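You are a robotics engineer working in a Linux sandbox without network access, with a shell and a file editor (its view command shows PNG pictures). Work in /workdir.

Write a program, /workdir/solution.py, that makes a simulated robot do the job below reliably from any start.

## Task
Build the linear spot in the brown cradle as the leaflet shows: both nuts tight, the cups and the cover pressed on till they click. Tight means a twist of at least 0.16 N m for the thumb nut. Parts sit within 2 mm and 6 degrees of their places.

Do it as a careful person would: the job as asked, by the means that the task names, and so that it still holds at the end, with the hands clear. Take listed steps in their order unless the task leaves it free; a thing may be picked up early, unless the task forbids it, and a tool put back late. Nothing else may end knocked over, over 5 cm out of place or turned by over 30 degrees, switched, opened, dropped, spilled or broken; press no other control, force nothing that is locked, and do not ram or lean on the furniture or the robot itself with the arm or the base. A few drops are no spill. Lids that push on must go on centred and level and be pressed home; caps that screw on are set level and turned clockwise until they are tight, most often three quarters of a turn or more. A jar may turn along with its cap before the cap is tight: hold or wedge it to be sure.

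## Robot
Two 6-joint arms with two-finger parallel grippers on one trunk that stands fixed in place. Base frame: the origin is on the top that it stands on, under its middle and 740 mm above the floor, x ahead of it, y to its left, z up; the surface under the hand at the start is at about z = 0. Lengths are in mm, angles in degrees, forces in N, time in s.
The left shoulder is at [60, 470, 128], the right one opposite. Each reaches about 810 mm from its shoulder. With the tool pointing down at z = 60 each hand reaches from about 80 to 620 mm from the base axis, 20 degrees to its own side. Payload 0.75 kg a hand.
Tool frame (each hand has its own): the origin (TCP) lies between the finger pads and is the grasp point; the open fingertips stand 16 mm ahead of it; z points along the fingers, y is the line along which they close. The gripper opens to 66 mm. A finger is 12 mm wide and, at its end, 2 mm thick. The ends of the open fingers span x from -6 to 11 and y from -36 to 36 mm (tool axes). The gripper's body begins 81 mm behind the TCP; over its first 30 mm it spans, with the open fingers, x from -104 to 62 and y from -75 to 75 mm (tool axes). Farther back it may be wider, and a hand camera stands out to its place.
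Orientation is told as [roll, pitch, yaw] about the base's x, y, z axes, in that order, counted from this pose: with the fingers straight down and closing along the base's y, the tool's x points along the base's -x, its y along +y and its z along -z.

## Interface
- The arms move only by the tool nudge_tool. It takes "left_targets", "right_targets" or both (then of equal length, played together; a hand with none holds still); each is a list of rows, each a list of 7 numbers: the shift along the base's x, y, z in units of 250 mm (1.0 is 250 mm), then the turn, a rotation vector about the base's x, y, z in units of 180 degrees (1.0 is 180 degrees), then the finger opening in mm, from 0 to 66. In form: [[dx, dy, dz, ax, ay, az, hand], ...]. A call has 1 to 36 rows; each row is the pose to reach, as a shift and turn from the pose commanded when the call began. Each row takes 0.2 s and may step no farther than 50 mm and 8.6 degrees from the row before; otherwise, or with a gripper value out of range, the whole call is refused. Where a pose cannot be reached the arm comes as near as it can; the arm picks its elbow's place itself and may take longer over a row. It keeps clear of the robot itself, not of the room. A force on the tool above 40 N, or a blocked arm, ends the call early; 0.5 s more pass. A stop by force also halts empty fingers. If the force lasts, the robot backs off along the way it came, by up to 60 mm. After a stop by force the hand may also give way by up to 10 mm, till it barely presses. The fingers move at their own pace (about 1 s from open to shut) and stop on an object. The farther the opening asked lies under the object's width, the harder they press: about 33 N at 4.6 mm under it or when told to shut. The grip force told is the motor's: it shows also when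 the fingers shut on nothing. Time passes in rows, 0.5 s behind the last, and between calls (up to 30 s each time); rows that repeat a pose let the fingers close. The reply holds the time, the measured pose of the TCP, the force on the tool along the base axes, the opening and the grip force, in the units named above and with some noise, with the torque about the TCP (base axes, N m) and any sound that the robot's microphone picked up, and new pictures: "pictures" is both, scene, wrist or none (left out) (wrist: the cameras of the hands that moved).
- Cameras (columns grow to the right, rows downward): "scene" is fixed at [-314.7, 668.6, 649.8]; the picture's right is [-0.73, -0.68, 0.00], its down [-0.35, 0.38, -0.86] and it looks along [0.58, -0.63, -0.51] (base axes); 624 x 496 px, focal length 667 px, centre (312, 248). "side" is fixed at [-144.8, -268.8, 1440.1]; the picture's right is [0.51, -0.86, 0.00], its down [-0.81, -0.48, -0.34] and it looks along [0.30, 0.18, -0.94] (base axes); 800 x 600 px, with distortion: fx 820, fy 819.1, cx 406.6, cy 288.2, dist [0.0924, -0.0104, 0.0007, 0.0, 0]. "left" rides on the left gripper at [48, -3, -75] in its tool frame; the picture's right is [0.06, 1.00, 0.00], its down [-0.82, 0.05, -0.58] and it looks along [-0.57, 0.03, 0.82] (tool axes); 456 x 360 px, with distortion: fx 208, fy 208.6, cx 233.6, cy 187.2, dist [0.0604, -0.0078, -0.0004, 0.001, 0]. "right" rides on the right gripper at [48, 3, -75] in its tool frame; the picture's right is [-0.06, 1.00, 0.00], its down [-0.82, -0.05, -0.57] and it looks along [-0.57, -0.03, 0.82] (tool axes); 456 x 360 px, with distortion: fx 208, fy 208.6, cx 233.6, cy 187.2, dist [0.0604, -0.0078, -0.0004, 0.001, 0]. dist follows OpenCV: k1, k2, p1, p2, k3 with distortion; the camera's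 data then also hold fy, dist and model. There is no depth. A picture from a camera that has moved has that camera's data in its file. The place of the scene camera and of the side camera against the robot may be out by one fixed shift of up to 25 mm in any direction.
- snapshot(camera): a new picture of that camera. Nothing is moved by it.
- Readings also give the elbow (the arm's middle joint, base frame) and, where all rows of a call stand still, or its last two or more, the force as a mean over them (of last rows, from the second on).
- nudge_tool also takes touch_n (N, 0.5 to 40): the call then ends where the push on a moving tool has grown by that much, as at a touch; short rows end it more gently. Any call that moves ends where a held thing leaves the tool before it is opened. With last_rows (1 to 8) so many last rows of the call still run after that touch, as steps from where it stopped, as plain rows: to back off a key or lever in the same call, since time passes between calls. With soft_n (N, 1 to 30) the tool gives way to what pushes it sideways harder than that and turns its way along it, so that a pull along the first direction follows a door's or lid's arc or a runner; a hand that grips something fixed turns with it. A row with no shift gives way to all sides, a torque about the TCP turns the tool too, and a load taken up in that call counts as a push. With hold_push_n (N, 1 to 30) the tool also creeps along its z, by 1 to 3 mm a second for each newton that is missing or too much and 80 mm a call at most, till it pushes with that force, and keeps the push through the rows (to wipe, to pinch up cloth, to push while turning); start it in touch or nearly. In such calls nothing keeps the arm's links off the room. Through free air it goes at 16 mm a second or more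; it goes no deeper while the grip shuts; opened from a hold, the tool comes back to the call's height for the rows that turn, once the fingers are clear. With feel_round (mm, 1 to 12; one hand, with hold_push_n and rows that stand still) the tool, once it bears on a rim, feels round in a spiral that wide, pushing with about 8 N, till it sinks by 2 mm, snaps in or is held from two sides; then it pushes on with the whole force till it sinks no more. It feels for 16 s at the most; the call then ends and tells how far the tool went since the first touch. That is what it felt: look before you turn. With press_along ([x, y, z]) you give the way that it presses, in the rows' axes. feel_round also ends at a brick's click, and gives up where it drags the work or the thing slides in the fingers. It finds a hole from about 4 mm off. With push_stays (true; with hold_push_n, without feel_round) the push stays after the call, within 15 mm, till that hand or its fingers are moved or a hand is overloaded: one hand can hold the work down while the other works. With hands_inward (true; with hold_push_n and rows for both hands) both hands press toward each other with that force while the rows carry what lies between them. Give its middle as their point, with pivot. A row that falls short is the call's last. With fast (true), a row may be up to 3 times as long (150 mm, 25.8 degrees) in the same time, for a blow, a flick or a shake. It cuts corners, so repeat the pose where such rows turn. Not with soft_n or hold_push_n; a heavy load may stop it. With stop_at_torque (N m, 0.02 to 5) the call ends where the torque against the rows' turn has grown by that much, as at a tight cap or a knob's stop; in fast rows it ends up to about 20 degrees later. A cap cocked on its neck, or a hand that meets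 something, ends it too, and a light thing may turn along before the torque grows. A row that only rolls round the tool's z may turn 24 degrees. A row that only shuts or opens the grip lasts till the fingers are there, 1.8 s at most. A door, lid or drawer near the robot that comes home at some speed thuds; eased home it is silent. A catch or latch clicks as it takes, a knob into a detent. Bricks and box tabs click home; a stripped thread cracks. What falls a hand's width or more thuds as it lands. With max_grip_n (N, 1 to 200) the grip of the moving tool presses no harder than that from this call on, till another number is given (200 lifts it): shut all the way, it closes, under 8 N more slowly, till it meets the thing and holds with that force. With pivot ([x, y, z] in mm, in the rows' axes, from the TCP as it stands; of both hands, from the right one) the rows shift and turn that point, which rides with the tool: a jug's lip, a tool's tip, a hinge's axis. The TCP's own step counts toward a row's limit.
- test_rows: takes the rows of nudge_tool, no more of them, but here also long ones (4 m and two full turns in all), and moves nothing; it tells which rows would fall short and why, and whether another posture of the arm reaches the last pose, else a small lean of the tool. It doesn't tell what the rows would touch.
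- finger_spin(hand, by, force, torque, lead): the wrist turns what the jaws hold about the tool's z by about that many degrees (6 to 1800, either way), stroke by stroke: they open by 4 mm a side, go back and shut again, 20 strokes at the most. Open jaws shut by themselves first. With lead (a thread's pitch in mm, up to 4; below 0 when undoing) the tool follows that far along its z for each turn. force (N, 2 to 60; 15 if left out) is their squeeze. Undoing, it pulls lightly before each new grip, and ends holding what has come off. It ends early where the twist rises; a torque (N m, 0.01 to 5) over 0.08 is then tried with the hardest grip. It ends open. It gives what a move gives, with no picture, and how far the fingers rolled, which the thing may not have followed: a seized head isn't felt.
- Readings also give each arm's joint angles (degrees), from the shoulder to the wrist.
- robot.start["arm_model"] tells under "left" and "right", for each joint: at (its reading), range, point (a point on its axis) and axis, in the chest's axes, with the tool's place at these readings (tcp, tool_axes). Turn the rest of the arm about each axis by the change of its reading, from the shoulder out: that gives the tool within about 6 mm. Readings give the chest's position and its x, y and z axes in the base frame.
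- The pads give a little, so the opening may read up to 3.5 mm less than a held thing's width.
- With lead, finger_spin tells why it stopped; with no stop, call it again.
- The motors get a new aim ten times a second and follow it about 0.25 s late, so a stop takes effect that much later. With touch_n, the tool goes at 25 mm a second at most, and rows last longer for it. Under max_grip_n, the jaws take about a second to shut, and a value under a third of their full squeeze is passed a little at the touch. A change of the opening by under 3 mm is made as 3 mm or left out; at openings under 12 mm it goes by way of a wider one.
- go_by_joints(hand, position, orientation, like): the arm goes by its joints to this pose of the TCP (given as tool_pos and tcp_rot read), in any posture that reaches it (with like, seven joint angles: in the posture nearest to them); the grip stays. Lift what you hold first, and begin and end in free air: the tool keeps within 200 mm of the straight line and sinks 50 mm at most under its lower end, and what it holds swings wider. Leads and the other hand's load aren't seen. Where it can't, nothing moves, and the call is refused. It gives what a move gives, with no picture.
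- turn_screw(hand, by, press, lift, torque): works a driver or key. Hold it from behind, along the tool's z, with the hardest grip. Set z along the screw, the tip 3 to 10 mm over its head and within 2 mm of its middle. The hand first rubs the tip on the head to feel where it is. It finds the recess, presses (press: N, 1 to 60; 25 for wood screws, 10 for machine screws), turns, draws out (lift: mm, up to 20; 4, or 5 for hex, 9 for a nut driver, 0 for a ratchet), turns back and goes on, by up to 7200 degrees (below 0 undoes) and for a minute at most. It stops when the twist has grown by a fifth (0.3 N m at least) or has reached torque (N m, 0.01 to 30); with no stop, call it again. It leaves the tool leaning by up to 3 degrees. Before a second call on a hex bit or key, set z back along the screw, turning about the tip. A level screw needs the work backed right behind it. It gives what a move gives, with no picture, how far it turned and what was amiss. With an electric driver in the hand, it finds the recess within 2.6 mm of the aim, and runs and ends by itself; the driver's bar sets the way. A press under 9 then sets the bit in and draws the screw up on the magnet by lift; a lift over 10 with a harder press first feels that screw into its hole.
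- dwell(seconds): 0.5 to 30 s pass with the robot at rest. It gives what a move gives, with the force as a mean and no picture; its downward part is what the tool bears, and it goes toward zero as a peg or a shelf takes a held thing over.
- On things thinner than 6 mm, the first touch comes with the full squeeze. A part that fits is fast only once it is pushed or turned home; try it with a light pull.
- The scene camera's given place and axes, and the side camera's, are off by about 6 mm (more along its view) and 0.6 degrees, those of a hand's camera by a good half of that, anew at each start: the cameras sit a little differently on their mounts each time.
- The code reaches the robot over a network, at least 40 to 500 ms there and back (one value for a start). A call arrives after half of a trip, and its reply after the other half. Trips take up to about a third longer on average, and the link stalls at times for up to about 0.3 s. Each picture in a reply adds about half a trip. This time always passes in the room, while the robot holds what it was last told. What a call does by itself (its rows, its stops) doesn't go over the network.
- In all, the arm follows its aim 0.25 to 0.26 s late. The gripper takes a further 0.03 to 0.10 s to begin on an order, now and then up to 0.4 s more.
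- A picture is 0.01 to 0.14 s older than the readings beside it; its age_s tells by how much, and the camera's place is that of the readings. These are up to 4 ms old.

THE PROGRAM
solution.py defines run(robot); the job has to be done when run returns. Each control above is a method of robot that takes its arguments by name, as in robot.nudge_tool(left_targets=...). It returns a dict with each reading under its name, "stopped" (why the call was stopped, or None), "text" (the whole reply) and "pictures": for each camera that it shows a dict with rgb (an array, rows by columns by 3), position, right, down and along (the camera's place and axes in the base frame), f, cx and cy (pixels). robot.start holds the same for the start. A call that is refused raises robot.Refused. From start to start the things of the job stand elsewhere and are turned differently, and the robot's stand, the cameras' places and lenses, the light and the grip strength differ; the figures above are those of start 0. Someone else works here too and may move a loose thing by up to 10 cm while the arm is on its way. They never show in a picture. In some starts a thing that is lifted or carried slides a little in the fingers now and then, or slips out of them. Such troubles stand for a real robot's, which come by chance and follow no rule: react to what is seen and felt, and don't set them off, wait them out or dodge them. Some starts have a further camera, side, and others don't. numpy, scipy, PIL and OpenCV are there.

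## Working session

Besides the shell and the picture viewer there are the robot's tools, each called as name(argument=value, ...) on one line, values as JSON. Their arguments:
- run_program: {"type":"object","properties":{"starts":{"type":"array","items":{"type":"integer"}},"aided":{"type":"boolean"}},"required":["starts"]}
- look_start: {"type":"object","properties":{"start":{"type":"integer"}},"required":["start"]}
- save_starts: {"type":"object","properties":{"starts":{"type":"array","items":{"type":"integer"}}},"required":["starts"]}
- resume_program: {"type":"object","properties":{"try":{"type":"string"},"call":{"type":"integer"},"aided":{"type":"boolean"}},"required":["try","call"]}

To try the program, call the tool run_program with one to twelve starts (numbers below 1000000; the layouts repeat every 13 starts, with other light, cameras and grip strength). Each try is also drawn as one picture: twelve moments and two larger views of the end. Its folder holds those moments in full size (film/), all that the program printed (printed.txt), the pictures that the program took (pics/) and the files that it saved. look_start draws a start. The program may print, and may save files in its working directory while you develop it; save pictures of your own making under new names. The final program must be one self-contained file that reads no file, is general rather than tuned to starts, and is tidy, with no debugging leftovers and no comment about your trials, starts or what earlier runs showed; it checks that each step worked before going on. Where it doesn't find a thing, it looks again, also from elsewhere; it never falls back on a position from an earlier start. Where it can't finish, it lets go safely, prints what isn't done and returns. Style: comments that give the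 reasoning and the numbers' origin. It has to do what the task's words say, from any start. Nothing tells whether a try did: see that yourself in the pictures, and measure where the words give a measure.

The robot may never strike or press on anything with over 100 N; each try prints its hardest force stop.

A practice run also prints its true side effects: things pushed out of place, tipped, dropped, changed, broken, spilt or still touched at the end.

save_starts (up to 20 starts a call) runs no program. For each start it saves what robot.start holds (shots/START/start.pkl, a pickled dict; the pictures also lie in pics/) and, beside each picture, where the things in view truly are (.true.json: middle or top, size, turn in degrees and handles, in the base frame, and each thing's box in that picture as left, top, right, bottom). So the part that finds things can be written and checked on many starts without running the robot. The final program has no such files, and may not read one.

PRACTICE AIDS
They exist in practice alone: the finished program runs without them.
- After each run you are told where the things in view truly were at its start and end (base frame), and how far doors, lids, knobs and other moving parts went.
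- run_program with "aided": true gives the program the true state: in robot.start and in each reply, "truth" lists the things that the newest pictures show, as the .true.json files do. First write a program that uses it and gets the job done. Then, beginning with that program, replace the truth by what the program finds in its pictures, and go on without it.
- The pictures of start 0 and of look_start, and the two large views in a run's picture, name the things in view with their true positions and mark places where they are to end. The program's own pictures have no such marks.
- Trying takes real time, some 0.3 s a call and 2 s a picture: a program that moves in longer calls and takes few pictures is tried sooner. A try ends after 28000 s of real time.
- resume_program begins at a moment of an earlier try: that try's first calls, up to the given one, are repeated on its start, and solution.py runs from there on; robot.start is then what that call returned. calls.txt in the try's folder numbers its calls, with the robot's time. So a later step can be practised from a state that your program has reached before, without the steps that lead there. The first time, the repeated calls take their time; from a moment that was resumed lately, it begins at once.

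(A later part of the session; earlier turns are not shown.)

```bash
cd /workdir/dev; cat src/f_motion* src/g_find*
```

```text
# --------------------------------------------------------------------------------------
# Moving an arm. All poses are true ones; they are turned into commands at the last moment.
# --------------------------------------------------------------------------------------
REACH = 588.0           # shoulder to wrist; the straight arm is 606 long
JOINT_LOW = np.array([-170, -100, 8, -170, 12, -170]) * DEG
JOINT_HIGH = np.array([170, 68, 170, 170, 122, 170]) * DEG
# Wrist, ends of the rail, camera housing (tool axes), and how near test_rows lets each come to the base's axis.
KEEP_OFF = np.array([(0, 0, -HAND, 148), (0, 52, -98, 142), (0, -52, -98, 142), (-78, 0, -108, 120)])
STIFFNESS = np.array([43, 250, 227, 37, 45, 20]) * 1000.0     # N mm for a radian of lead
WEIGHTS = (5.8, 3.3, 4.4)       # N that the motors leave uncarried at elbow, wrist and hand
BAND = np.array([0.25, 0.40, 0.28, 0.14, 0.11, 0.29]) * DEG
BAND_PER_SAG = np.array([0, 0.3, 0.2, 0, 0, 0])
MOST_LEAD = np.array([9, 9, 9, 0.8, 0.8, 1.5]) * DEG       # at the wrist, about 3 N sideways
APPROACH = 30.0         # the straight way down to a grasp, clear of a small part
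SWAY = 1.7              # mm at the hand; just enough to break the wrist loose


def hand_pose(position, heading, tilt=0.0, roll=0.0):
    """Fingers down, the camera looking toward `heading`, the fingertips leaning that way by `tilt`."""
    return shift(np.array(position, float)) @ turn('z', heading) @ turn('y', -tilt) @ turn('x', roll) @ FINGERS_DOWN


def span(kind, hold):
    """A part's size between the pads, given its pose in the tool."""
    return SIZES[kind][0] + COIL if kind == 'clip' and abs(hold[1, 0]) > 0.7 else SIZES[kind][1]


class Trouble(Exception):
    """A step did not work as planned."""


class Link:
    """The robot and its newest reply, which holds the readings of both arms."""

    def __init__(self, robot):
        self.robot, self.reply = robot, robot.start
        self.snaps = 0

    def call(self, name, **arguments):
        try:
            self.reply = getattr(self.robot, name)(**arguments)
        except self.robot.Refused as refusal:
            raise Trouble(str(refusal))
        self.snaps += 'snap' in (self.reply.get('heard') or '')
        return self.reply


class Arm(Kinematics):
    """Each joint is a spring between command and link, with dry friction. So a command is the
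    wanted angle, plus the spring's stretch under gravity and any wanted push, plus the friction's
    dead band in the way of travel."""

    def __init__(self, link, side):
        super().__init__(side, link.reply)
        self.link = link
        self.aim = self.read_pose(link.reply)           # the commanded pose, in the readings' terms
        self.lost = True                                # is that pose only an estimate?
        self.opening = 66.0
        self.held = self.hold = None                    # the part in the fingers, and its pose in the tool
        self.load = 0.0                                 # N, the weight of what the hand holds

    @property
    def angles(self):
        return self.read_angles(self.link.reply)

    @property
    def commanded(self):
        return self.angles_for(self.aim, False)

    @property
    def tool(self):
        return self.chain(self.angles)[-1]

    @property
    def width(self):
        return self.link.reply[self.side + '_grip_width']

    def holds(self):
        """The pads give, so the opening reads about 1 mm under the part's width."""
        return abs(self.width - span(self.held.kind, self.hold) + 1.0) < 5

    def held_balls(self):
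        return moved(self.hold, outline_balls(self.held.kind))

    def stretch(self, angles, force, point=(0, 0, 0)):
        """How far the commands must lead for the hand to exert a force at a point (tool axes)."""
        frames = self.chain(angles)
        return force @ self.motions(frames, carry(frames[-1], point))[:3] / STIFFNESS

    def sag(self, angles):
        frames = self.chain(angles)
        places = (frames[2][:3, 3], frames[4][:3, 3], carry(frames[5], (-10, 0, -120)), frames[5][:3, 3])
        torque = sum(weight * self.motions(frames, place)[2] * (np.arange(6) < joints)
                     for weight, place, joints in zip((*WEIGHTS, self.load), places, (2, 4, 6, 6)))
        return torque / STIFFNESS

    def rest(self, angles):
        """The command under which the arm stays where it is."""
        return angles + self.sag(angles)

    def band(self, angles):
        return BAND + BAND_PER_SAG * np.abs(self.sag(angles))

    def strain(self, tool, spare=0.0):
        """0 for an easy posture, more toward a straight arm or a joint's end, infinite beyond."""
        points = carry(tool, KEEP_OFF[:, :3]) - self.shoulder
        length = np.linalg.norm(points[0])
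        if length > REACH - spare or (np.hypot(*points.T[:2]) < KEEP_OFF[:, 3] + spare).any():
            return math.inf
        angles = self.angles_for(tool)
        room = np.minimum(angles - JOINT_LOW, JOINT_HIGH - angles) / DEG
        if room.min() < spare:
            return math.inf
        return (max(0.0, length - 540) / 25) ** 2 + (np.maximum(0, 1 - room / (15, 15, 15, 120, 12, 90)) ** 2).sum() * 3

    def raised(self, tool, height):
        """The pose lifted to at least that height, and drawn in as far as the reach demands."""
        tool = shift(0, 0, max(0.0, height - tool[2, 3])) @ tool
        wrist = carry(tool, (0, 0, -HAND)) - self.shoulder
        excess = math.hypot(*wrist[:2]) - math.sqrt((REACH - 1) ** 2 - wrist[2] ** 2)
        return shift(-unit(wrist * (1, 1, 0)) * max(0.0, excess)) @ tool

    def polar(self, tool):
        """Azimuth, radius and height about the shoulder, lean, and roll. Blending these keeps a
        path within reach and the wrist's roll off its end stops."""
        x, y = tool[:2, 3] - self.shoulder[:2]
        azimuth = math.atan2(y, x)
        local = FINGERS_DOWN @ turn('z', -azimuth) @ tool
        lean = unit(np.cross(UP, local[:3, 2])) * math.acos(min(1.0, local[2, 2]))
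        roll = yaw_of(inverse(from_twist(np.r_[0, 0, 0, lean])) @ local)
        return np.r_[azimuth, math.hypot(x, y), tool[2, 3], lean[:2], roll]

    def from_polar(self, polar):
        azimuth, radius, height, lean_x, lean_y, roll = polar
        return (lying(*self.shoulder[:2], azimuth, height) @ shift(radius) @ FINGERS_DOWN
                @ from_twist([0, 0, 0, lean_x, lean_y, 0]) @ turn('z', roll))

    def path(self, goal, start=None, step=28.0):
        """Poses for the rows to a goal, starting and ending gently."""
        a, b = self.polar(self.tool if start is None else start), self.polar(goal)
        change = b - a
        length = math.hypot(change[0] * max(a[1], b[1]), change[1], change[2])
        swing = abs(change[5] - change[0]) + math.hypot(*change[3:5]) * 1.5
        count = max(1, math.ceil(max(length / step, swing / (6 * DEG))))
        part = np.arange(1, count + 1) / count
        return [self.from_polar(a + change * t) for t in part - 0.25 * np.sin(2 * math.pi * part) / (2 * math.pi)]

    def command(self, commands, opening=None, **options):
        """One call, with a row for each set of joint commands."""
        self.opening = self.opening if opening is None else float(np.clip(opening, 0, 66))
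        aims = [self.chain(angles, False)[-1] for angles in commands] or [self.aim]
        rows = [[*difference(aim, self.aim) / np.repeat((250, math.pi), 3), self.opening] for aim in aims]
        options.setdefault('pictures', 'none')
        reply = self.link.call('nudge_tool', **{self.side + '_targets': np.array(rows).tolist()}, **options)
        self.aim = aims[-1]
        short = [name for name in reply if 'out of reach' in name]
        if reply['stopped'] or short:
            # A stop makes the measured pose the commanded one, under which the arm would sink.
            self.lost = True
            if reply['stopped']:
                self.aim = self.read_pose(reply)
            raise Trouble(reply['stopped'] or short[0])
        return reply

    def reset(self, tool):
        """Rows are relative, and the command is not told. Only this move sets it outright."""
        aim = self.chain(self.rest(self.angles_for(tool)), False)[-1]
        orientation = Rotation.from_matrix((aim @ FINGERS_DOWN)[:3, :3]).as_euler('xyz', degrees=True)
        self.link.call('go_by_joints', hand=self.side, position=aim[:3, 3].tolist(), orientation=orientation.tolist())
        self.aim, self.lost = aim, False

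    def follow(self, poses, opening=None, **options):
        """The arm trails by 0.25 s, so the last pose is held for two more rows. Then the lead is
        taken back, or the joints would creep on by it."""
        before, lead, commands = self.angles, np.zeros(6), []
        for pose in poses:
            angles = self.angles_for(pose)
            lead = np.clip(lead + 5 * (angles - before), -self.band(angles), self.band(angles))
            commands.append(self.rest(angles) + lead)
            before = angles
        commands += [commands[-1]] * 2 + [self.rest(before)]
        while len(commands) > 36:
            self.command(commands[:30], opening)
            commands = commands[30:]
        return self.command(commands, opening, **options)

    def go(self, goal, opening=None, step=28.0, **options):
        if math.dist(carry(goal, (0, 0, -HAND)), self.shoulder) > REACH + 12:
            raise Trouble('the %s arm does not reach that far' % self.side)
        return self.follow(self.path(goal, step=step), opening, **options)

    def look(self):
        """A row that stands still brings the joint readings with the picture; a snapshot does not."""
        return HandPicture(self, self.command([], pictures='wrist'))

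    def grip(self, opening, **options):
        self.command([], opening, **options)
        return self.width

    def ease(self, commands, sway=0.0):
        """Blends into new commands. The wrist's joints stick, then jump by 1 to 2 mm at the hand;
        swayed in a shrinking spiral of so many mm they come to rest within 0.5 mm instead."""
        start = self.commanded
        count = max(4 if sway else 2, 1 + int(np.abs(commands - start).sum() / (3 * DEG)))
        rows = [start + (commands - start) * min(1, k / count) for k in range(1, max(count, 12 * bool(sway)) + 2)]
        for k, row in enumerate(rows[:12]):
            phase = (k + 0.5) * math.pi / 2
            row[3:] += np.array([math.sin(phase), math.cos(phase), math.cos(phase)]) * sway / HAND * (1 - k / 12)
        return self.command(rows)

    def relax(self, push=0.0):
        """Takes all lead off the joints, but for a downward push of so many N."""
        self.ease(self.rest(self.angles) + self.stretch(self.angles, -push * UP))

    def offset(self, goal, point):
        """What a point of the hand (tool axes) lacks to its goal once the shoulder has swung it to
        the goal's height (x, y and turn about z), and the wrist's turns that would make it up."""
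        frames = self.chain(self.angles)
        here = frames[-1] @ shift(np.array(point, float))
        slopes = self.motions(frames, here[:3, 3])
        level = (np.eye(6) - np.outer(slopes[:, 1], np.eye(6)[2]) / slopes[2, 1])[[0, 1, 5]]
        gap = level @ difference(goal @ shift(np.array(point, float)), here)
        return gap, np.r_[0, 0, 0, np.linalg.solve(level @ slopes[:, 3:], gap)]

    def steered(self, goal, point):
        """The commands with the wrist's moved on toward the goal's line. The three big joints are
        too coarse for this, and are left as they stick."""
        rest = self.rest(self.angles)
        return rest + np.clip(self.commanded + 0.65 * self.offset(goal, point)[1] - rest, -MOST_LEAD, MOST_LEAD)

    def settle(self, goal, point, within=0.5, twist=1.0 * DEG):
        """Lines a point of the hand up over its goal. Gives the mm by which it is still off."""
        for attempt in range(8):
            gap = self.offset(goal, point)[0]
            if np.hypot(*gap[:2]) < within and abs(gap[2]) < twist:
                break
            if np.hypot(*gap[:2]) > 3.0 and attempt < 2:
                self.go(shift(0, 0, max(6.0, self.tool[2, 3] - goal[2, 3])) @ goal, step=4)
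            else:
                self.ease(self.steered(goal, point), SWAY)
        return np.hypot(*self.offset(goal, point)[0][:2])

    def lower(self, goal, point, height=0.0, force=4.0, sway=SWAY):
        """Lets a point of the hand down by the shoulder to so many mm over its goal, or till it is
        held up with about that force. Above the goal the wrist keeps it in line; below, guides do.
        Gives the height reached."""
        before = math.inf
        for _ in range(20):
            angles = self.angles
            frames = self.chain(angles)
            here = carry(frames[-1], point)
            over, lever = here[2] - carry(goal, point)[2], -self.motions(frames, here)[2, 1]
            rest, band = self.rest(angles)[1], self.band(angles)[1]
            lead, most = self.commanded[1] - rest, band + force * lever / STIFFNESS[1]
            if over < height + 0.6 or (lead > most - 0.05 * DEG and before - over < 0.3):
                break
            commands = self.steered(goal, point) if over > 0 else self.commanded
            lead = max(lead, 0.2 * band) + (0.6 + 0.6 * (over - height)) / lever
            commands[1], before = rest + min(lead, most), over
            self.ease(commands, sway)
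        # With its lead left on, the shoulder would creep on by 0.3 mm a second.
        self.ease(self.commanded - np.eye(6)[1] * lead)
        return carry(self.tool, point)[2] - carry(goal, point)[2]

    def roll(self, angle, step, **options):
        """Turns the last joint alone to an angle, by so much a row. Gives the torque against it."""
        start = self.commanded
        count = max(1, math.ceil(abs(angle - start[5]) / step))
        rows = [start + np.eye(6)[5] * (angle - start[5]) * k / count for k in range(1, count + 1)]
        return self.command(rows + rows[-1:] * 2, **options)[self.side + '_wrist_torque'][2]

    def push(self, point):
        """Loads the joints' springs just as a downward force at the point needs, so the hand does
        not lean sideways on the work, by 3 N more each time till something snaps. The friction
        takes about 4 N of it, and 40 N stop the robot."""
        angles, start, snaps = self.angles, carry(self.tool, point), self.link.snaps
        rest, lead, before = self.rest(angles), self.stretch(angles, -UP, point), 0
        for force in range(12, 43, 3):
            ramp = np.linspace(before, force, 2 + (force - before) // 2)[1:]
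            self.command([rest + lead * part for part in (*ramp, force)])
            before = force
            note('  pushed', force, carry(self.tool, point) - start, self.width, self.link.reply[self.side + '_wrist_force'])
            if self.link.snaps > snaps or np.linalg.norm(carry(self.tool, point) - start) > 9:
                break
        self.command([rest + lead * part for part in np.linspace(before, 0, 7)[1:]])

    def rise(self, height=APPROACH):
        """Straight up and out of the work, where a lost command can be set anew."""
        self.go(self.raised(self.tool, self.tool[2, 3] + height), step=8)
        if self.lost:
            self.reset(self.tool)


# --------------------------------------------------------------------------------------
# Finding things: colour proposes places in a view from above, the fit of the edges decides.
# --------------------------------------------------------------------------------------
class TopView:
    CELL = 2.0

    def __init__(self, pictures, low=(-80, -660), high=(760, 660)):
        self.pictures = pictures
        self.grid = np.dstack(np.meshgrid(*map(np.arange, low, high, [self.CELL] * 2), indexing='ij'))

    def likeness(self, kind, height):
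        """The pictures' mean on a level plane, with near and steep views counting most."""
        points = np.dstack([self.grid, np.full(self.grid.shape[:2], height)])
        total, weights = np.zeros(points.shape[:2]), np.full(points.shape[:2], 1e-4)
        for picture in self.pictures:
            near = np.linalg.norm(self.grid - picture.pose[:2, 3], axis=2) < 450
            if near.any():
                rows, columns = np.nonzero(near)
                window = np.s_[rows.min():rows.max() + 1, columns.min():columns.max() + 1]
                local = carry(inverse(picture.pose), points[window])
                pixels = picture.project(local)
                weight = picture.shows(pixels) * ((picture.pose[2, 3] - height) * 200 / (local ** 2).sum(2)) ** 2
                total[window] += weight * picture.sample(pixels, picture.likeness(kind))
                weights[window] += weight
        return (total / weights).astype(np.float32)

    def peaks(self, image, length, width, count, is_round=False):
        """The best places for a patch that is filled, and empty for 8 mm around it."""
        half = int((math.hypot(length, width) / 2 + 12) / self.CELL)
        offsets = np.dstack(np.mgrid[-half:half + 1, -half:half + 1]) * self.CELL
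        yaws = [0.0] if is_round else np.arange(0, 180, 3 if length > 100 else 15) * DEG
        best, best_yaw = np.full(image.shape, -1.0), np.zeros(image.shape)
        for yaw in yaws:
            local = np.abs(offsets @ turn('z', yaw)[:2, :2])
            out = np.linalg.norm(local, axis=2) - width / 2 if is_round else (local - (length / 2, width / 2)).max(2)
            inside, around = out < 0, (out > 2) & (out < 10)
            response = cv2.filter2D(image, -1, inside / inside.sum() - 0.8 * around / around.sum())
            best_yaw[response > best] = yaw
            best = np.maximum(best, response)
        found = []
        for _ in range(count):
            at = np.unravel_index(best.argmax(), best.shape)
            if best[at] > 0.08:
                found.append((float(best[at]), lying(*self.grid[at], best_yaw[at])))
            best[np.linalg.norm(self.grid - self.grid[at], axis=2) < max(18, 0.6 * width)] = 0
        return found

    def cradles(self):
        """One or none. The plate's middle is 5 mm off the cradle's origin; its lettered side faces the robot."""
        return [pose @ turn('z', math.pi * (pose[0, 1] > 0)) @ shift(0, -5)
                for _, pose in self.peaks(self.likeness('cradle', PLATE_TOP), *SIZES['cradle'][:2], 1)]

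    def leaflet(self):
        """Its lower edge is the only straight one of 420 mm with white behind and table before it."""
        white = cv2.morphologyEx(self.likeness('cover', LEAFLET_FOOT), cv2.MORPH_CLOSE, disc(4))
        offsets = np.dstack(np.mgrid[-50:51, -115:116]) * self.CELL
        found = []
        for yaw in np.arange(-20, 21, 2) * DEG:
            x, y = np.moveaxis(offsets @ turn('z', yaw)[:2, :2], 2, 0)
            inside = (np.abs(y) < 211) & (x > 0) & (x < 20)
            around = (np.abs(y) < 228) & (x > -16) & (x < 20) & ~inside
            response = cv2.filter2D(white, -1, inside / inside.sum() - around / around.sum())
            at = np.unravel_index(response.argmax(), response.shape)
            found.append((response[at], *self.grid[at], yaw))
        return lying(*max(found)[1:], LEAFLET_FOOT) @ turn('y', LEAFLET_LEAN)

    def parts(self, kind, count, known):
        """Up to so many parts of a kind, outside the known solids. Flat ones may lie on the rails
        or, tilted, half on them."""
        length, width, height = SIZES[kind]
        found = []
        for level in (0.0, 14.0) if kind in FLAT else (0.0,):
            image = self.likeness(kind, level + height * (0.6 if kind == 'cup' else 1))
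            for colour, pose in self.peaks(image, length, width, count + 8, kind in ROUND):
                if known.distance(carry(pose, (0, 0, level + height * 0.6))) > min(width, height) * 0.3:
                    thing = self.fitted(kind, shift(0, 0, level) @ pose, known)
                    found.append((thing.score * min(1.0, colour / 0.4) ** 0.5, thing))
        things = []
        for merit, thing in sorted(found, key=lambda entry: -entry[0]):
            if is_long(kind) and merit > 0.3 and not things:
                # Colour says little about the place along a long part.
                thing = max((self.fitted(kind, thing.pose @ shift(x), known) for x in range(-24, 25, 8)),
                            key=lambda other: other.score)
            apart = all(np.linalg.norm(thing.pose[:2, 3] - other.pose[:2, 3]) > 0.8 * width for other in things)
            if apart and len(things) < count and merit > 0.3 and thing.score > 0.62:
                things.append(thing)
        return things

    def fitted(self, kind, guess, known):
        views = views_of(self.pictures, guess)
        doubt = spread((4, 4, 5), (2, 4, 2)) if is_long(kind) else spread((4, 4, 2), (1, 1, 10))
        fit = Fit(views, SHAPES[kind], guess, doubt, (7, 4, 2.5, 1.5), known)
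        pose = loop_outward(views, fit.pose) if kind == 'clip' else fit.pose
        return Thing(kind, pose, fit.score * min(1.0, fit.count / 30))


def views_of(pictures, pose, count=7):
    """The nearest pictures that show a place, each with its camera's pose."""
    shown = [picture for picture in pictures
             if picture.shows(picture.project(carry(inverse(picture.pose) @ pose, [(-10, 0, 5), (10, 0, 5)]))).any()]
    shown.sort(key=lambda picture: np.linalg.norm(picture.pose[:3, 3] - pose[:3, 3]))
    return [(picture, picture.pose) for picture in shown[:count]]


def loop_outward(views, pose):
    """A clip's body is the same both ways round. The wire shows as a line, dark or bright,
    against the table 2 mm to either side of it."""
    wires = np.array([[[(x, side * y, 2.0) for x in range(14, 31, 2)] for y in np.arange(3.5, 10.6, 0.5)]
                      for side in (1, -1)])

    def contrast(guess):
        lines = [0.0]
        for picture, camera in views:
            for wire in wires:
                pixels = picture.project(carry(inverse(camera) @ guess, wire))
                hidden = SHAPES['clip'].hides(wire[7] + UP * 2, (inverse(guess) @ camera)[:3, 3])
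                seen = picture.shows(pixels).all(0) & ~hidden
                if seen.sum() > 3:
                    across = picture.sample(pixels).mean(2)[:, seen].mean(1)
                    one, middle, two = across[:-8], across[4:-4], across[8:]
                    lines.append(np.maximum(np.minimum(one, two) - middle, middle - np.maximum(one, two)).max())
        return np.mean(lines)

    return max(pose, pose @ turn('z', math.pi), key=contrast)
```

```bash
cd /workdir/dev; cat src/h_plan*; sed -n 1,200p src/i_job.py
```

```text
# --------------------------------------------------------------------------------------
# Planning: what stands in the way, and how to reach, see and carry things past it.
# --------------------------------------------------------------------------------------
TIP = np.array([2.5, 0.0, 17.0])        # the middle of the fingers' ends, in the tool's axes
# The mast, and each arm's foot plate and column, as the pictures show them.
COLUMN = Shape().post(60, 0, 100, 0, 22).post(60, 0, 80, 0, 200)
ROBOT = (Shape().post(0, 0, 52, 0, 45).post(0, 0, 36, 0, 100).post(-16, 0, 40, 0, 900)
         .join(COLUMN, shift(0, 470)).join(COLUMN, shift(0, -470)))
# The height of the fingertips over a part's underside. They stay above what it is set on.
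GRIP_HEIGHTS = {'sink': 14, 'bar': 0.8, 'strip': 0.0, 'carrier': 2, 'nut': 2.5,
                'lens': 7.8, 'cup': 7, 'clip': 5, 'cover': 20}


def outline_balls(kind):
    """Points on a part's hull, for its way past other things."""
    length, width, height = SIZES[kind]
    ends = {'sink': (-135, 135), 'clip': (-6.4, 33)}.get(kind, (-length / 2, length / 2))
    along = np.linspace(*ends, 2 + int(length / 25))
    return np.array([(x, y, z, 0) for x in along for y in (-width / 2, width / 2) for z in (0, height)])


def turns_of(kind):
    """The turns that leave a part as it is."""
    return [turn('z', angle * DEG) for angle in range(0, 360, 15 if kind in ROUND else 360 if kind == 'clip' else 180)]


def alike(tool, other):
    """Compared at a point high up and off the axis, two tool poses agree in place, lean and roll."""
    return math.dist(carry(tool, (20, 0, -100)), carry(other, (20, 0, -100))) < 12


def grasps_of(thing, to_fit):
    """Tool poses in the part's frame, each with a cost. The pads stay upright; the tool leans only
    along them. Its tip's edge is level at 5 degrees. A nut to be fitted has to be on the roll axis.
    As a last resort a clip is fetched by its back and its coil; at its place there is no room for that."""
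    kind, height = thing.kind, GRIP_HEIGHTS[thing.kind]
    if kind == 'nut' and to_fit:
        return [(0.0, hand_pose((0, 0, height + TIP[2]), 0.0))]
    if kind in ('bar', 'strip') and thing.pose[2, 3] > 5:
        height = -2.0
    # Cost, place along the part, height and heading. Off its middle, a heavy part turns between the pads.
    spots = [(0, 0, height, 0)]
    if is_long(kind):
        spots += [((x / (12 if kind in ('sink', 'bar') else 20)) ** 2, x, height, 0) for x in (-15, 15, -30, 30)]
    if kind == 'clip':
        spots += [(0, 0, height, 180)] + ([] if to_fit else [(5, COIL / 2, 3, 90), (5, COIL / 2, 3, 270)])
    return [(cost + abs(tilt - 5) / 12,
             hand_pose((x, 0, z + 0.07 * abs(tilt - 5)), heading * DEG, tilt * DEG) @ shift(-TIP))
            for tilt in (-19, -11, -3, 5, 13, 21, 29) for cost, x, z, heading in spots]


# One arm's way to take a part from one pose to another without letting go. `gap` is the room
# between each open finger and the part.
Transfer = collections.namedtuple('Transfer', 'cost arm grasp source goal gap')


class Room:
    def __init__(self, arms):
        self.arms = arms
        self.fixed, self.built, self.loose = [], [], []
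        self.failed = []                # tool poses at which a part could not be taken

    def things(self, without=None):
        return [thing for thing in self.fixed + self.built + self.loose if thing is not without]

    def solids(self, without=None):
        shape = gather(self.things(without)).join(ROBOT, weight=0)
        for cradle in self.fixed[:1]:
            shape.join(Shape().solid(-145, 145, -40, 50, 0, PLATE_TOP), cradle.pose, 0)
        return shape

    @staticmethod
    def clearance(solids, poses, balls, others=None):
        """For each tool pose, the least gap from its balls to the solids and to the other balls."""
        poses = np.array(poses)
        centres = np.einsum('nij,mj->nmi', poses[:, :3, :3], balls[:, :3]) + poses[:, None, :3, 3]
        gaps = solids.distance(centres)
        for *centre, radius in () if others is None else others:
            gaps = np.minimum(gaps, np.linalg.norm(centres - centre, axis=2) - radius - 15)
        return (gaps - balls[:, 3]).min(1)

    @staticmethod
    def balls_of(arm):
        frames = arm.chain(arm.angles)
        balls = hand_balls(arm.opening) if arm.held is None else np.vstack([hand_balls(arm.width), arm.held_balls()])
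        return np.vstack([moved(frames[-1], balls), arm_balls(frames)[3:]])

    def best_turns(self, arm, thing, grasps, pose, gaps, rise):
        """For each grasp, the cheapest of the part's equal turns at a pose: cost, pose, finger gap."""
        solids = self.solids(thing)
        options = [(index, pose @ spin) for index in range(len(grasps)) for spin in turns_of(thing.kind)]
        strains = [max(arm.strain(shift(0, 0, z) @ at @ grasps[index][1], 2) for z in (0, rise))
                   for index, at in options]
        options = [(strain, *option) for strain, option in zip(strains, options) if strain < math.inf]
        best = [(math.inf, None, 0)] * len(grasps)
        for gap in gaps if options else ():
            tools = [at @ grasps[index][1] for _, index, at in options]
            balls = hand_balls(SIZES[thing.kind][1] + 2 * gap)
            fingers = self.clearance(solids, tools, balls[balls[:, 3] == 0])
            body = self.clearance(solids, tools, balls[balls[:, 3] > 0])
            for (strain, index, at), tool, finger, bulk in zip(options, tools, fingers, body):
                cost = strain + (gaps[0] - gap) / 3 + max(0, 7 - finger) ** 2 / 10 + max(0, 25 - bulk) ** 2 / 50
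                cost += 2 * sum(alike(tool, other) for other in self.failed)
                if finger > -1.0 and bulk > 6 and cost < best[index][0]:
                    best[index] = (cost, at, gap)
        return best

    def transfers(self, things, goals, rise, to_fit=True):
        """The cheapest direct transfer, or None, for each part (rows) and goal (columns)."""
        table = [[None] * len(goals) for _ in things]
        for arm in self.arms:
            grasps = grasps_of(things[0], to_fit)
            places = [self.best_turns(arm, things[0], grasps, goal, (3.0,), rise) for goal in goals]
            for row, thing in zip(table, things):
                picks = self.best_turns(arm, thing, grasps, thing.pose, (9.0, 6.0, 3.5), APPROACH)
                for column, place in enumerate(places):
                    for (extra, grasp), (pick_cost, source, gap), (cost, goal, _) in zip(grasps, picks, place):
                        cost = extra + pick_cost + 1.5 * cost
                        if cost < (row[column].cost if row[column] else math.inf):
                            row[column] = Transfer(cost, arm, grasp, source, goal, gap)
        return table

    def free_spots(self, thing):
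        """Poses on the table with room round the part, at the eight places, 40 mm or more apart,
        that both arms reach best."""
        yaws = (0,) if thing.kind in ROUND else range(0, 360, 45)
        spots = [lying(x, y, yaw * DEG) for x in range(100, 480, 15) for y in range(-450, 451, 15) for yaw in yaws]
        gaps = self.clearance(self.solids(thing), spots, outline_balls(thing.kind))
        costs = [max(np.linalg.norm(spot[:2, 3] - arm.shoulder[:2]) for arm in self.arms) + 6 * max(0, 35 - gap)
                 for spot, gap in zip(spots, gaps)]
        spots, places = [spots[index] for index in np.argsort(costs) if gaps[index] > 15], []
        for spot in spots:
            if len(places) < 8 and all(math.dist(spot[:2, 3], place) > 40 for place in places):
                places.append(tuple(spot[:2, 3]))
        if not places:
            raise Trouble('no free place for the ' + thing.kind)
        return [spot for spot in spots if tuple(spot[:2, 3]) in places]

    def detour(self, thing, goal, rise):
        """A transfer to a place on the table from which a direct one is possible. Its cost is that of both."""
        spots = self.free_spots(thing)
        there = self.transfers([thing], spots, APPROACH, False)[0]
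        onward = [row[0] for row in self.transfers([Thing(thing.kind, spot) for spot in spots], [goal], rise)]
        both = [first._replace(cost=first.cost + second.cost)
                for first, second in zip(there, onward) if first and second]
        return min(both, key=lambda transfer: transfer.cost, default=None)

    def route(self, arm, goal, opening):
        """Poses from where the hand is to a goal: up, across and down. The way is as low as the
        things allow, so that what slips out does not fall far, but it clears a loose part that
        was moved unseen."""
        balls = hand_balls(max(opening, arm.width))
        if arm.held is not None:
            balls = np.vstack([hand_balls(arm.width), arm.held_balls()])
        solids, others, start = self.solids(arm.held), self.balls_of(arm.other), arm.tool
        ends = self.clearance(solids, [start, goal], balls, others)
        depth = start[2, 3] - moved(start, balls)[:, 2].min()
        best = (-math.inf, None)
        for height in (45, 70, 95, 125, 160, 200):
            up, over = arm.raised(start, height + depth), arm.raised(goal, height + depth)
            middle = (arm.polar(up) + arm.polar(over)) / 2
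            for radius in (None, 400, 300):
                bend = [] if radius is None else [arm.from_polar(np.r_[middle[0], radius, middle[2:]])]
                stops = [up, *bend, over]
                across = [pose for a, b in zip(stops, stops[1:]) for pose in arm.path(b, a, 12)]
                legs = (arm.path(up, start, 12), across, arm.path(goal, over, 12))
                if any(arm.strain(pose, -3) == math.inf for leg in legs for pose in leg[::2]):
                    continue
                needed = (min(10, ends[0] - 2), min(10, ends.max()), min(10, ends[1] - 2))
                margin = min(self.clearance(solids, leg, balls, others).min() - need for leg, need in zip(legs, needed))
                if margin > best[0]:
                    stops = [start, *stops, goal]
                    best = (margin, [pose for a, b in zip(stops, stops[1:]) if np.abs(a - b).max() > 0.01
                                     for pose in arm.path(b, a)])
                if margin >= 0:
                    return best[1]
        if best[0] < -6:
            raise Trouble('no free way for the %s arm' % arm.side)
        return best[1]

    def viewpoint(self, arm, target, ways, distance, others=None, seed=0):
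        """A tool pose from which the camera sees a point, clear of its own fingers and the other
        hand, as nearly as can be from one of the given directions and at the given distance."""
        others = self.balls_of(arm.other) if others is None else others
        random, options = np.random.default_rng(seed), []
        for _ in range(2500):
            way = unit(ways[random.integers(len(ways))])
            toward = unit(way + random.normal(0, 0.25, 3))
            away = distance * random.uniform(0.9, 1.5)
            tilt, swing = random.uniform(-15, 45) * DEG, random.uniform(-math.pi, math.pi)
            tool = hand_pose((0, 0, 0), swing, tilt)
            camera = tool @ arm.camera_on_tool()
            x, y, z = -toward @ camera[:3, :3]
            # The part of the picture above the fingers, with a margin for the target's size.
            if z > 0 and abs(x / z) < 0.6 and -0.6 < y / z < -0.28:
                tool[:3, 3] = target + toward * away - camera[:3, 3]
                sight = target + toward * np.linspace(25, away, 12)[:, None]
                hidden = (np.linalg.norm(sight[:, None] - others[:, :3], axis=2) < others[:, 3] + 6).any()
                cost = arm.strain(tool, 3) / 3 + 12 * (1 - way @ toward) + 4 * (away / distance - 1) + abs(x / z)
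                if tool[2, 3] > 62 and cost < math.inf and not hidden:
                    options.append((cost, tool))
        options.sort(key=lambda option: option[0])
        gaps = self.clearance(self.solids(), [tool for _, tool in options], hand_balls(66), others) if options else ()
        return next((tool for (_, tool), gap in zip(options, gaps) if gap > 14), None)


# --------------------------------------------------------------------------------------
# The job.
# --------------------------------------------------------------------------------------
# In the leaflet's order. `places` run along the cradle. The rest are heights of the underside: when
# seated; at the gates, where the part meets something that it has to pass; and where it is let go.
Step = collections.namedtuple('Step', 'places seat gates let_go')
STEPS = {'sink': Step((0,), 10.0, (18.0,), 8.5), 'bar': Step((0,), 40.0, (64.0,), 39.0),
         'strip': Step((0,), 44.0, (64.0,), 43.0), 'carrier': Step((0,), 45.6, (64.0,), 44.6),
         'nut': Step(STUDS, 53.6, (64.0,), 56.6), 'lens': Step(CELLS, 47.6, (53.6,), 48.6),
         'cup': Step(CELLS, 53.6, (62.6,), 62.8), 'clip': Step(TABS, 25.0, (39.5,), 25.0),
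         'cover': Step((0,), 36.3, (68.0, 54.0, 40.0), 36.0)}
LOADS = {'sink': 3.0, 'bar': 2.0, 'carrier': 0.4, 'cover': 0.6}         # N, from the arm's sag
HOVER = 6.0
# Radius about the shoulder, tilt and azimuths whose pictures cover an arm's half of the table.
SURVEY = ((175, -22, (20, -20, -60, -100)), (260, 0, (-85, -35, 15)),
          (390, 0, (5, -35, -75)), (470, 15, (-65, -35, -5)))
SWINGS = (0, 12, -12)                                       # degrees by which a repeated sweep is turned
CAMERA_DOUBT = spread(0.4, 0.12)                            # what calibration leaves
STACK_DOUBT = spread((0.8, 0.8, 0.05), (0.02, 0.02, 0.3))   # the play in the cradle


def note(*words):
    print(*words)


def gap_of(a, b):
    twist = to_twist(inverse(b) @ a)
    return np.r_[twist[:3], twist[3:] / DEG]


def levelled(pose, height):
    return lying(*pose[:2, 3], yaw_of(pose), height)


class Job:
    def __init__(self, robot):
        self.link = Link(robot)
        self.arms = [Arm(self.link, side) for side in ('left', 'right')]
        self.arms[0].other, self.arms[1].other = self.arms[::-1]
        self.room = Room(self.arms)
        self.source = None              # where the part in hand was taken from
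        self.first_hold = None          # and how it lay in the fingers then
        self.pending = None             # the part that is set on but not yet fast, and its place
        self.last_seen = {}             # kind: where a part went missing
        self.searches = 0

    @property
    def cradle(self):
        return self.room.fixed[0].pose

    # ---- Moving about ----
    @staticmethod
    def parking(arm):
        return arm.from_polar([0, 250, 190, 0, 0, 0])

    def travel(self, arm, goal, opening=None):
        if arm.lost:
            arm.rise()
        arm.follow(self.room.route(arm, goal, opening or arm.opening), opening)

    def park(self, arm):
        if np.linalg.norm(arm.tool[:3, 3] - self.parking(arm)[:3, 3]) > 20:
            self.travel(arm, self.parking(arm))

    # ---- Looking ----
    def sweep(self, arm, swing):
        """At 200 mm the hand passes over everything, the leaflet included."""
        pictures = []
        for radius, tilt, azimuths in SURVEY:
            for azimuth in (np.array(azimuths) + swing) * DEG * arm.sign:
                place = arm.shoulder[:2] + radius * np.array([math.cos(azimuth), math.sin(azimuth)])
                self.travel(arm, hand_pose((*place, 200), azimuth, tilt * DEG), 66)
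                pictures.append(arm.look())
        self.park(arm)
        return pictures

    def study_cradle(self, arm, seed):
        """Pictures of the cradle with the wrist bent many ways, which tells its joints' errors apart."""
        random, poses, solids = np.random.default_rng(seed), [], self.room.solids()
        for _ in range(3000):
            tool = hand_pose((0, 0, 0), -arm.sign * random.uniform(-50, 170) * DEG,
                             random.uniform(-10, 35) * DEG, random.uniform(-20, 20) * DEG)
            target = carry(self.cradle, (arm.sign * np.sign(self.cradle[1, 0]) * random.uniform(0, 100), 15, PLATE_TOP))
            tool[:3, 3] = target - carry(tool @ arm.mount, unit((0, -0.35, 1)) * random.uniform(160, 240))
            # Uncalibrated, the hand may be 25 mm off, and the tallest part has 54.
            if (len(poses) < 10 and tool[2, 3] > 95 and arm.strain(tool, 6) < math.inf
                    and self.room.clearance(solids, [tool], hand_balls(66))[0] > 50):
                poses.append(tool)
        pictures = []
        for tool in sorted(poses, key=lambda pose: arm.polar(pose)[5]):
            self.travel(arm, tool)
            pictures.append(arm.look())
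        self.park(arm)
        return pictures

    def without_leaflet(self, pictures):
        """Its white and its drawings would pass for parts."""
        board = [(0, y, z) for y in np.linspace(-211, 211, 30) for z in np.linspace(0, 298, 20)]
        for picture in pictures:
            picture.mask(carry(inverse(picture.pose) @ self.room.fixed[1].pose, board), 3)
        return pictures

    def take_stock(self, pictures):
        """The distinct kinds go first and rule out their places for the others."""
        top, self.room.loose = TopView(self.without_leaflet(pictures)), []
        for kind in ('strip', 'bar', 'cover', 'carrier', 'sink', 'nut', 'clip', 'cup', 'lens'):
            if self.goals(kind):
                self.room.loose += top.parts(kind, len(self.goals(kind)), self.room.solids())
        note('stock', [(thing.kind, round(thing.score, 2), *map(round, thing.pose[:3, 3])) for thing in self.room.loose], len(self.room.loose))

    def find_cradle(self):
        """Finds it and calibrates both arms on it, if need be anew from other places. Gives the
        pictures. A sound calibration finds nine in ten of its edges."""
        for attempt, swing in enumerate(SWINGS):
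            pictures = []
            for arm in self.arms:
                arm.errors[:] = 0
                own = self.sweep(arm, swing)
                arm.table_colour = np.median([np.median(picture.rgb[picture.clear], 0) for picture in own], 0)
                pictures += own
            top = TopView(pictures)
            for pose in top.cradles():
                self.room.fixed = [Thing('cradle', pose), Thing('leaflet', top.leaflet())]
                for index, arm in enumerate(self.arms):
                    pictures += self.study_cradle(arm, 2 * attempt + index)
                if calibrate(self.arms, pictures, self.room.fixed[0]) > 0.8:
                    return pictures
        self.room.fixed = []
        raise Trouble('the cradle is not to be seen')

    def survey(self):
        for arm in self.arms:
            arm.reset(self.parking(arm))
        pictures = self.find_cradle()
        cradle, leaflet = self.room.fixed
        leaflet.pose = Fit(views_of(pictures, leaflet.pose, 20), leaflet.shape, TopView(pictures).leaflet(),
                           spread(5, 2), (7, 4, 2)).pose
        rails = Thing('rails', cradle.pose)
        self.room.fixed.append(rails)
        self.take_stock(pictures)
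        # The parts that lie flat on the table spread the calibration over all of it.
        sightings = [(picture, cradle, cradle.shape) for picture in pictures]
        for thing in self.room.loose:
            if thing.kind not in ('bar', 'strip', 'sink') and abs(thing.pose[2, 3]) < 6:
                thing.pose = levelled(thing.pose, 0.0)
                sightings += [(picture, thing, thing.shape) for picture, _ in views_of(pictures, thing.pose)]
        adjust(self.arms, sightings, (4, 2.5, 1.5, 1.5))
        note('calibration', cradle.pose[:2, 3], yaw_of(cradle.pose) / DEG)
        rails.pose = cradle.pose
        for thing in self.room.loose:
            thing.pose = Fit(views_of(pictures, thing.pose), thing.shape, thing.pose, spread(2, 1), (3, 1.5, 1.5)).pose

    def lose(self, thing):
        self.room.loose.remove(thing)
        self.last_seen[thing.kind] = thing.pose[:3, 3] * (1, 1, 0)

    def search(self, kind):
        """Looks for a part from three sides round where it went missing; else over the whole table."""
        self.searches += 1
        if kind in self.last_seen:
            place, pictures = self.last_seen.pop(kind), []
            arm = min(self.arms, key=lambda arm: np.linalg.norm(arm.shoulder - place))
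            self.park(arm.other)
            inward = lying(0, 0, math.atan2(*(arm.shoulder - place)[1::-1]))
            for way in ((0.5, -0.5, 1), (0.3, 0, 1), (0.5, 0.5, 1)):
                tool = self.room.viewpoint(arm, place, [carry(inward, way)], 240, seed=self.searches)
                if tool is not None:
                    self.travel(arm, tool, 66)
                    pictures.append(arm.look())
            top = TopView(self.without_leaflet(pictures), place[:2] - 190, place[:2] + 190)
            found = top.parts(kind, 1, self.room.solids())
            note('  found', [(round(thing.score, 2), thing.pose[:3, 3]) for thing in found], 'near', place)
            self.room.loose += found
            if found:
                return
        for arm in self.arms:
            self.park(arm)
        self.take_stock([picture for arm in self.arms for picture in self.sweep(arm, SWINGS[self.searches % 3])])
        if not any(thing.kind == kind for thing in self.room.loose):
            raise Trouble('no %s is to be seen' % kind)

    def aligned(self, views, things, near, doubt):
        """The rigid motion that brings some things to where the views show them."""
        frame = shift(near)
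        shape = Shape().join(gather(things, 1.0), inverse(frame))
        cover = gather([thing for thing in self.room.things() if thing not in things])
        fit = Fit(views, shape, frame, doubt, (1.5 + 3 * doubt[0, 0] ** 0.5, 1.5, 1.5), cover)
        note('    aligned', [thing.kind for thing in things][:1], gap_of(fit.pose, frame), round(fit.score, 2), round(fit.count))
        return fit.pose @ inverse(frame)

    def steadied(self, picture, near, on_stack=True):
        """A view whose camera pose is corrected by where it shows the cradle and what is built on it."""
        camera = picture.pose
        for things, doubt in ((self.room.fixed[:1], CAMERA_DOUBT), (self.room.built * on_stack, STACK_DOUBT)):
            if things:
                camera = inverse(self.aligned([(picture, camera)], things, near, doubt)) @ camera
        return picture, camera
```

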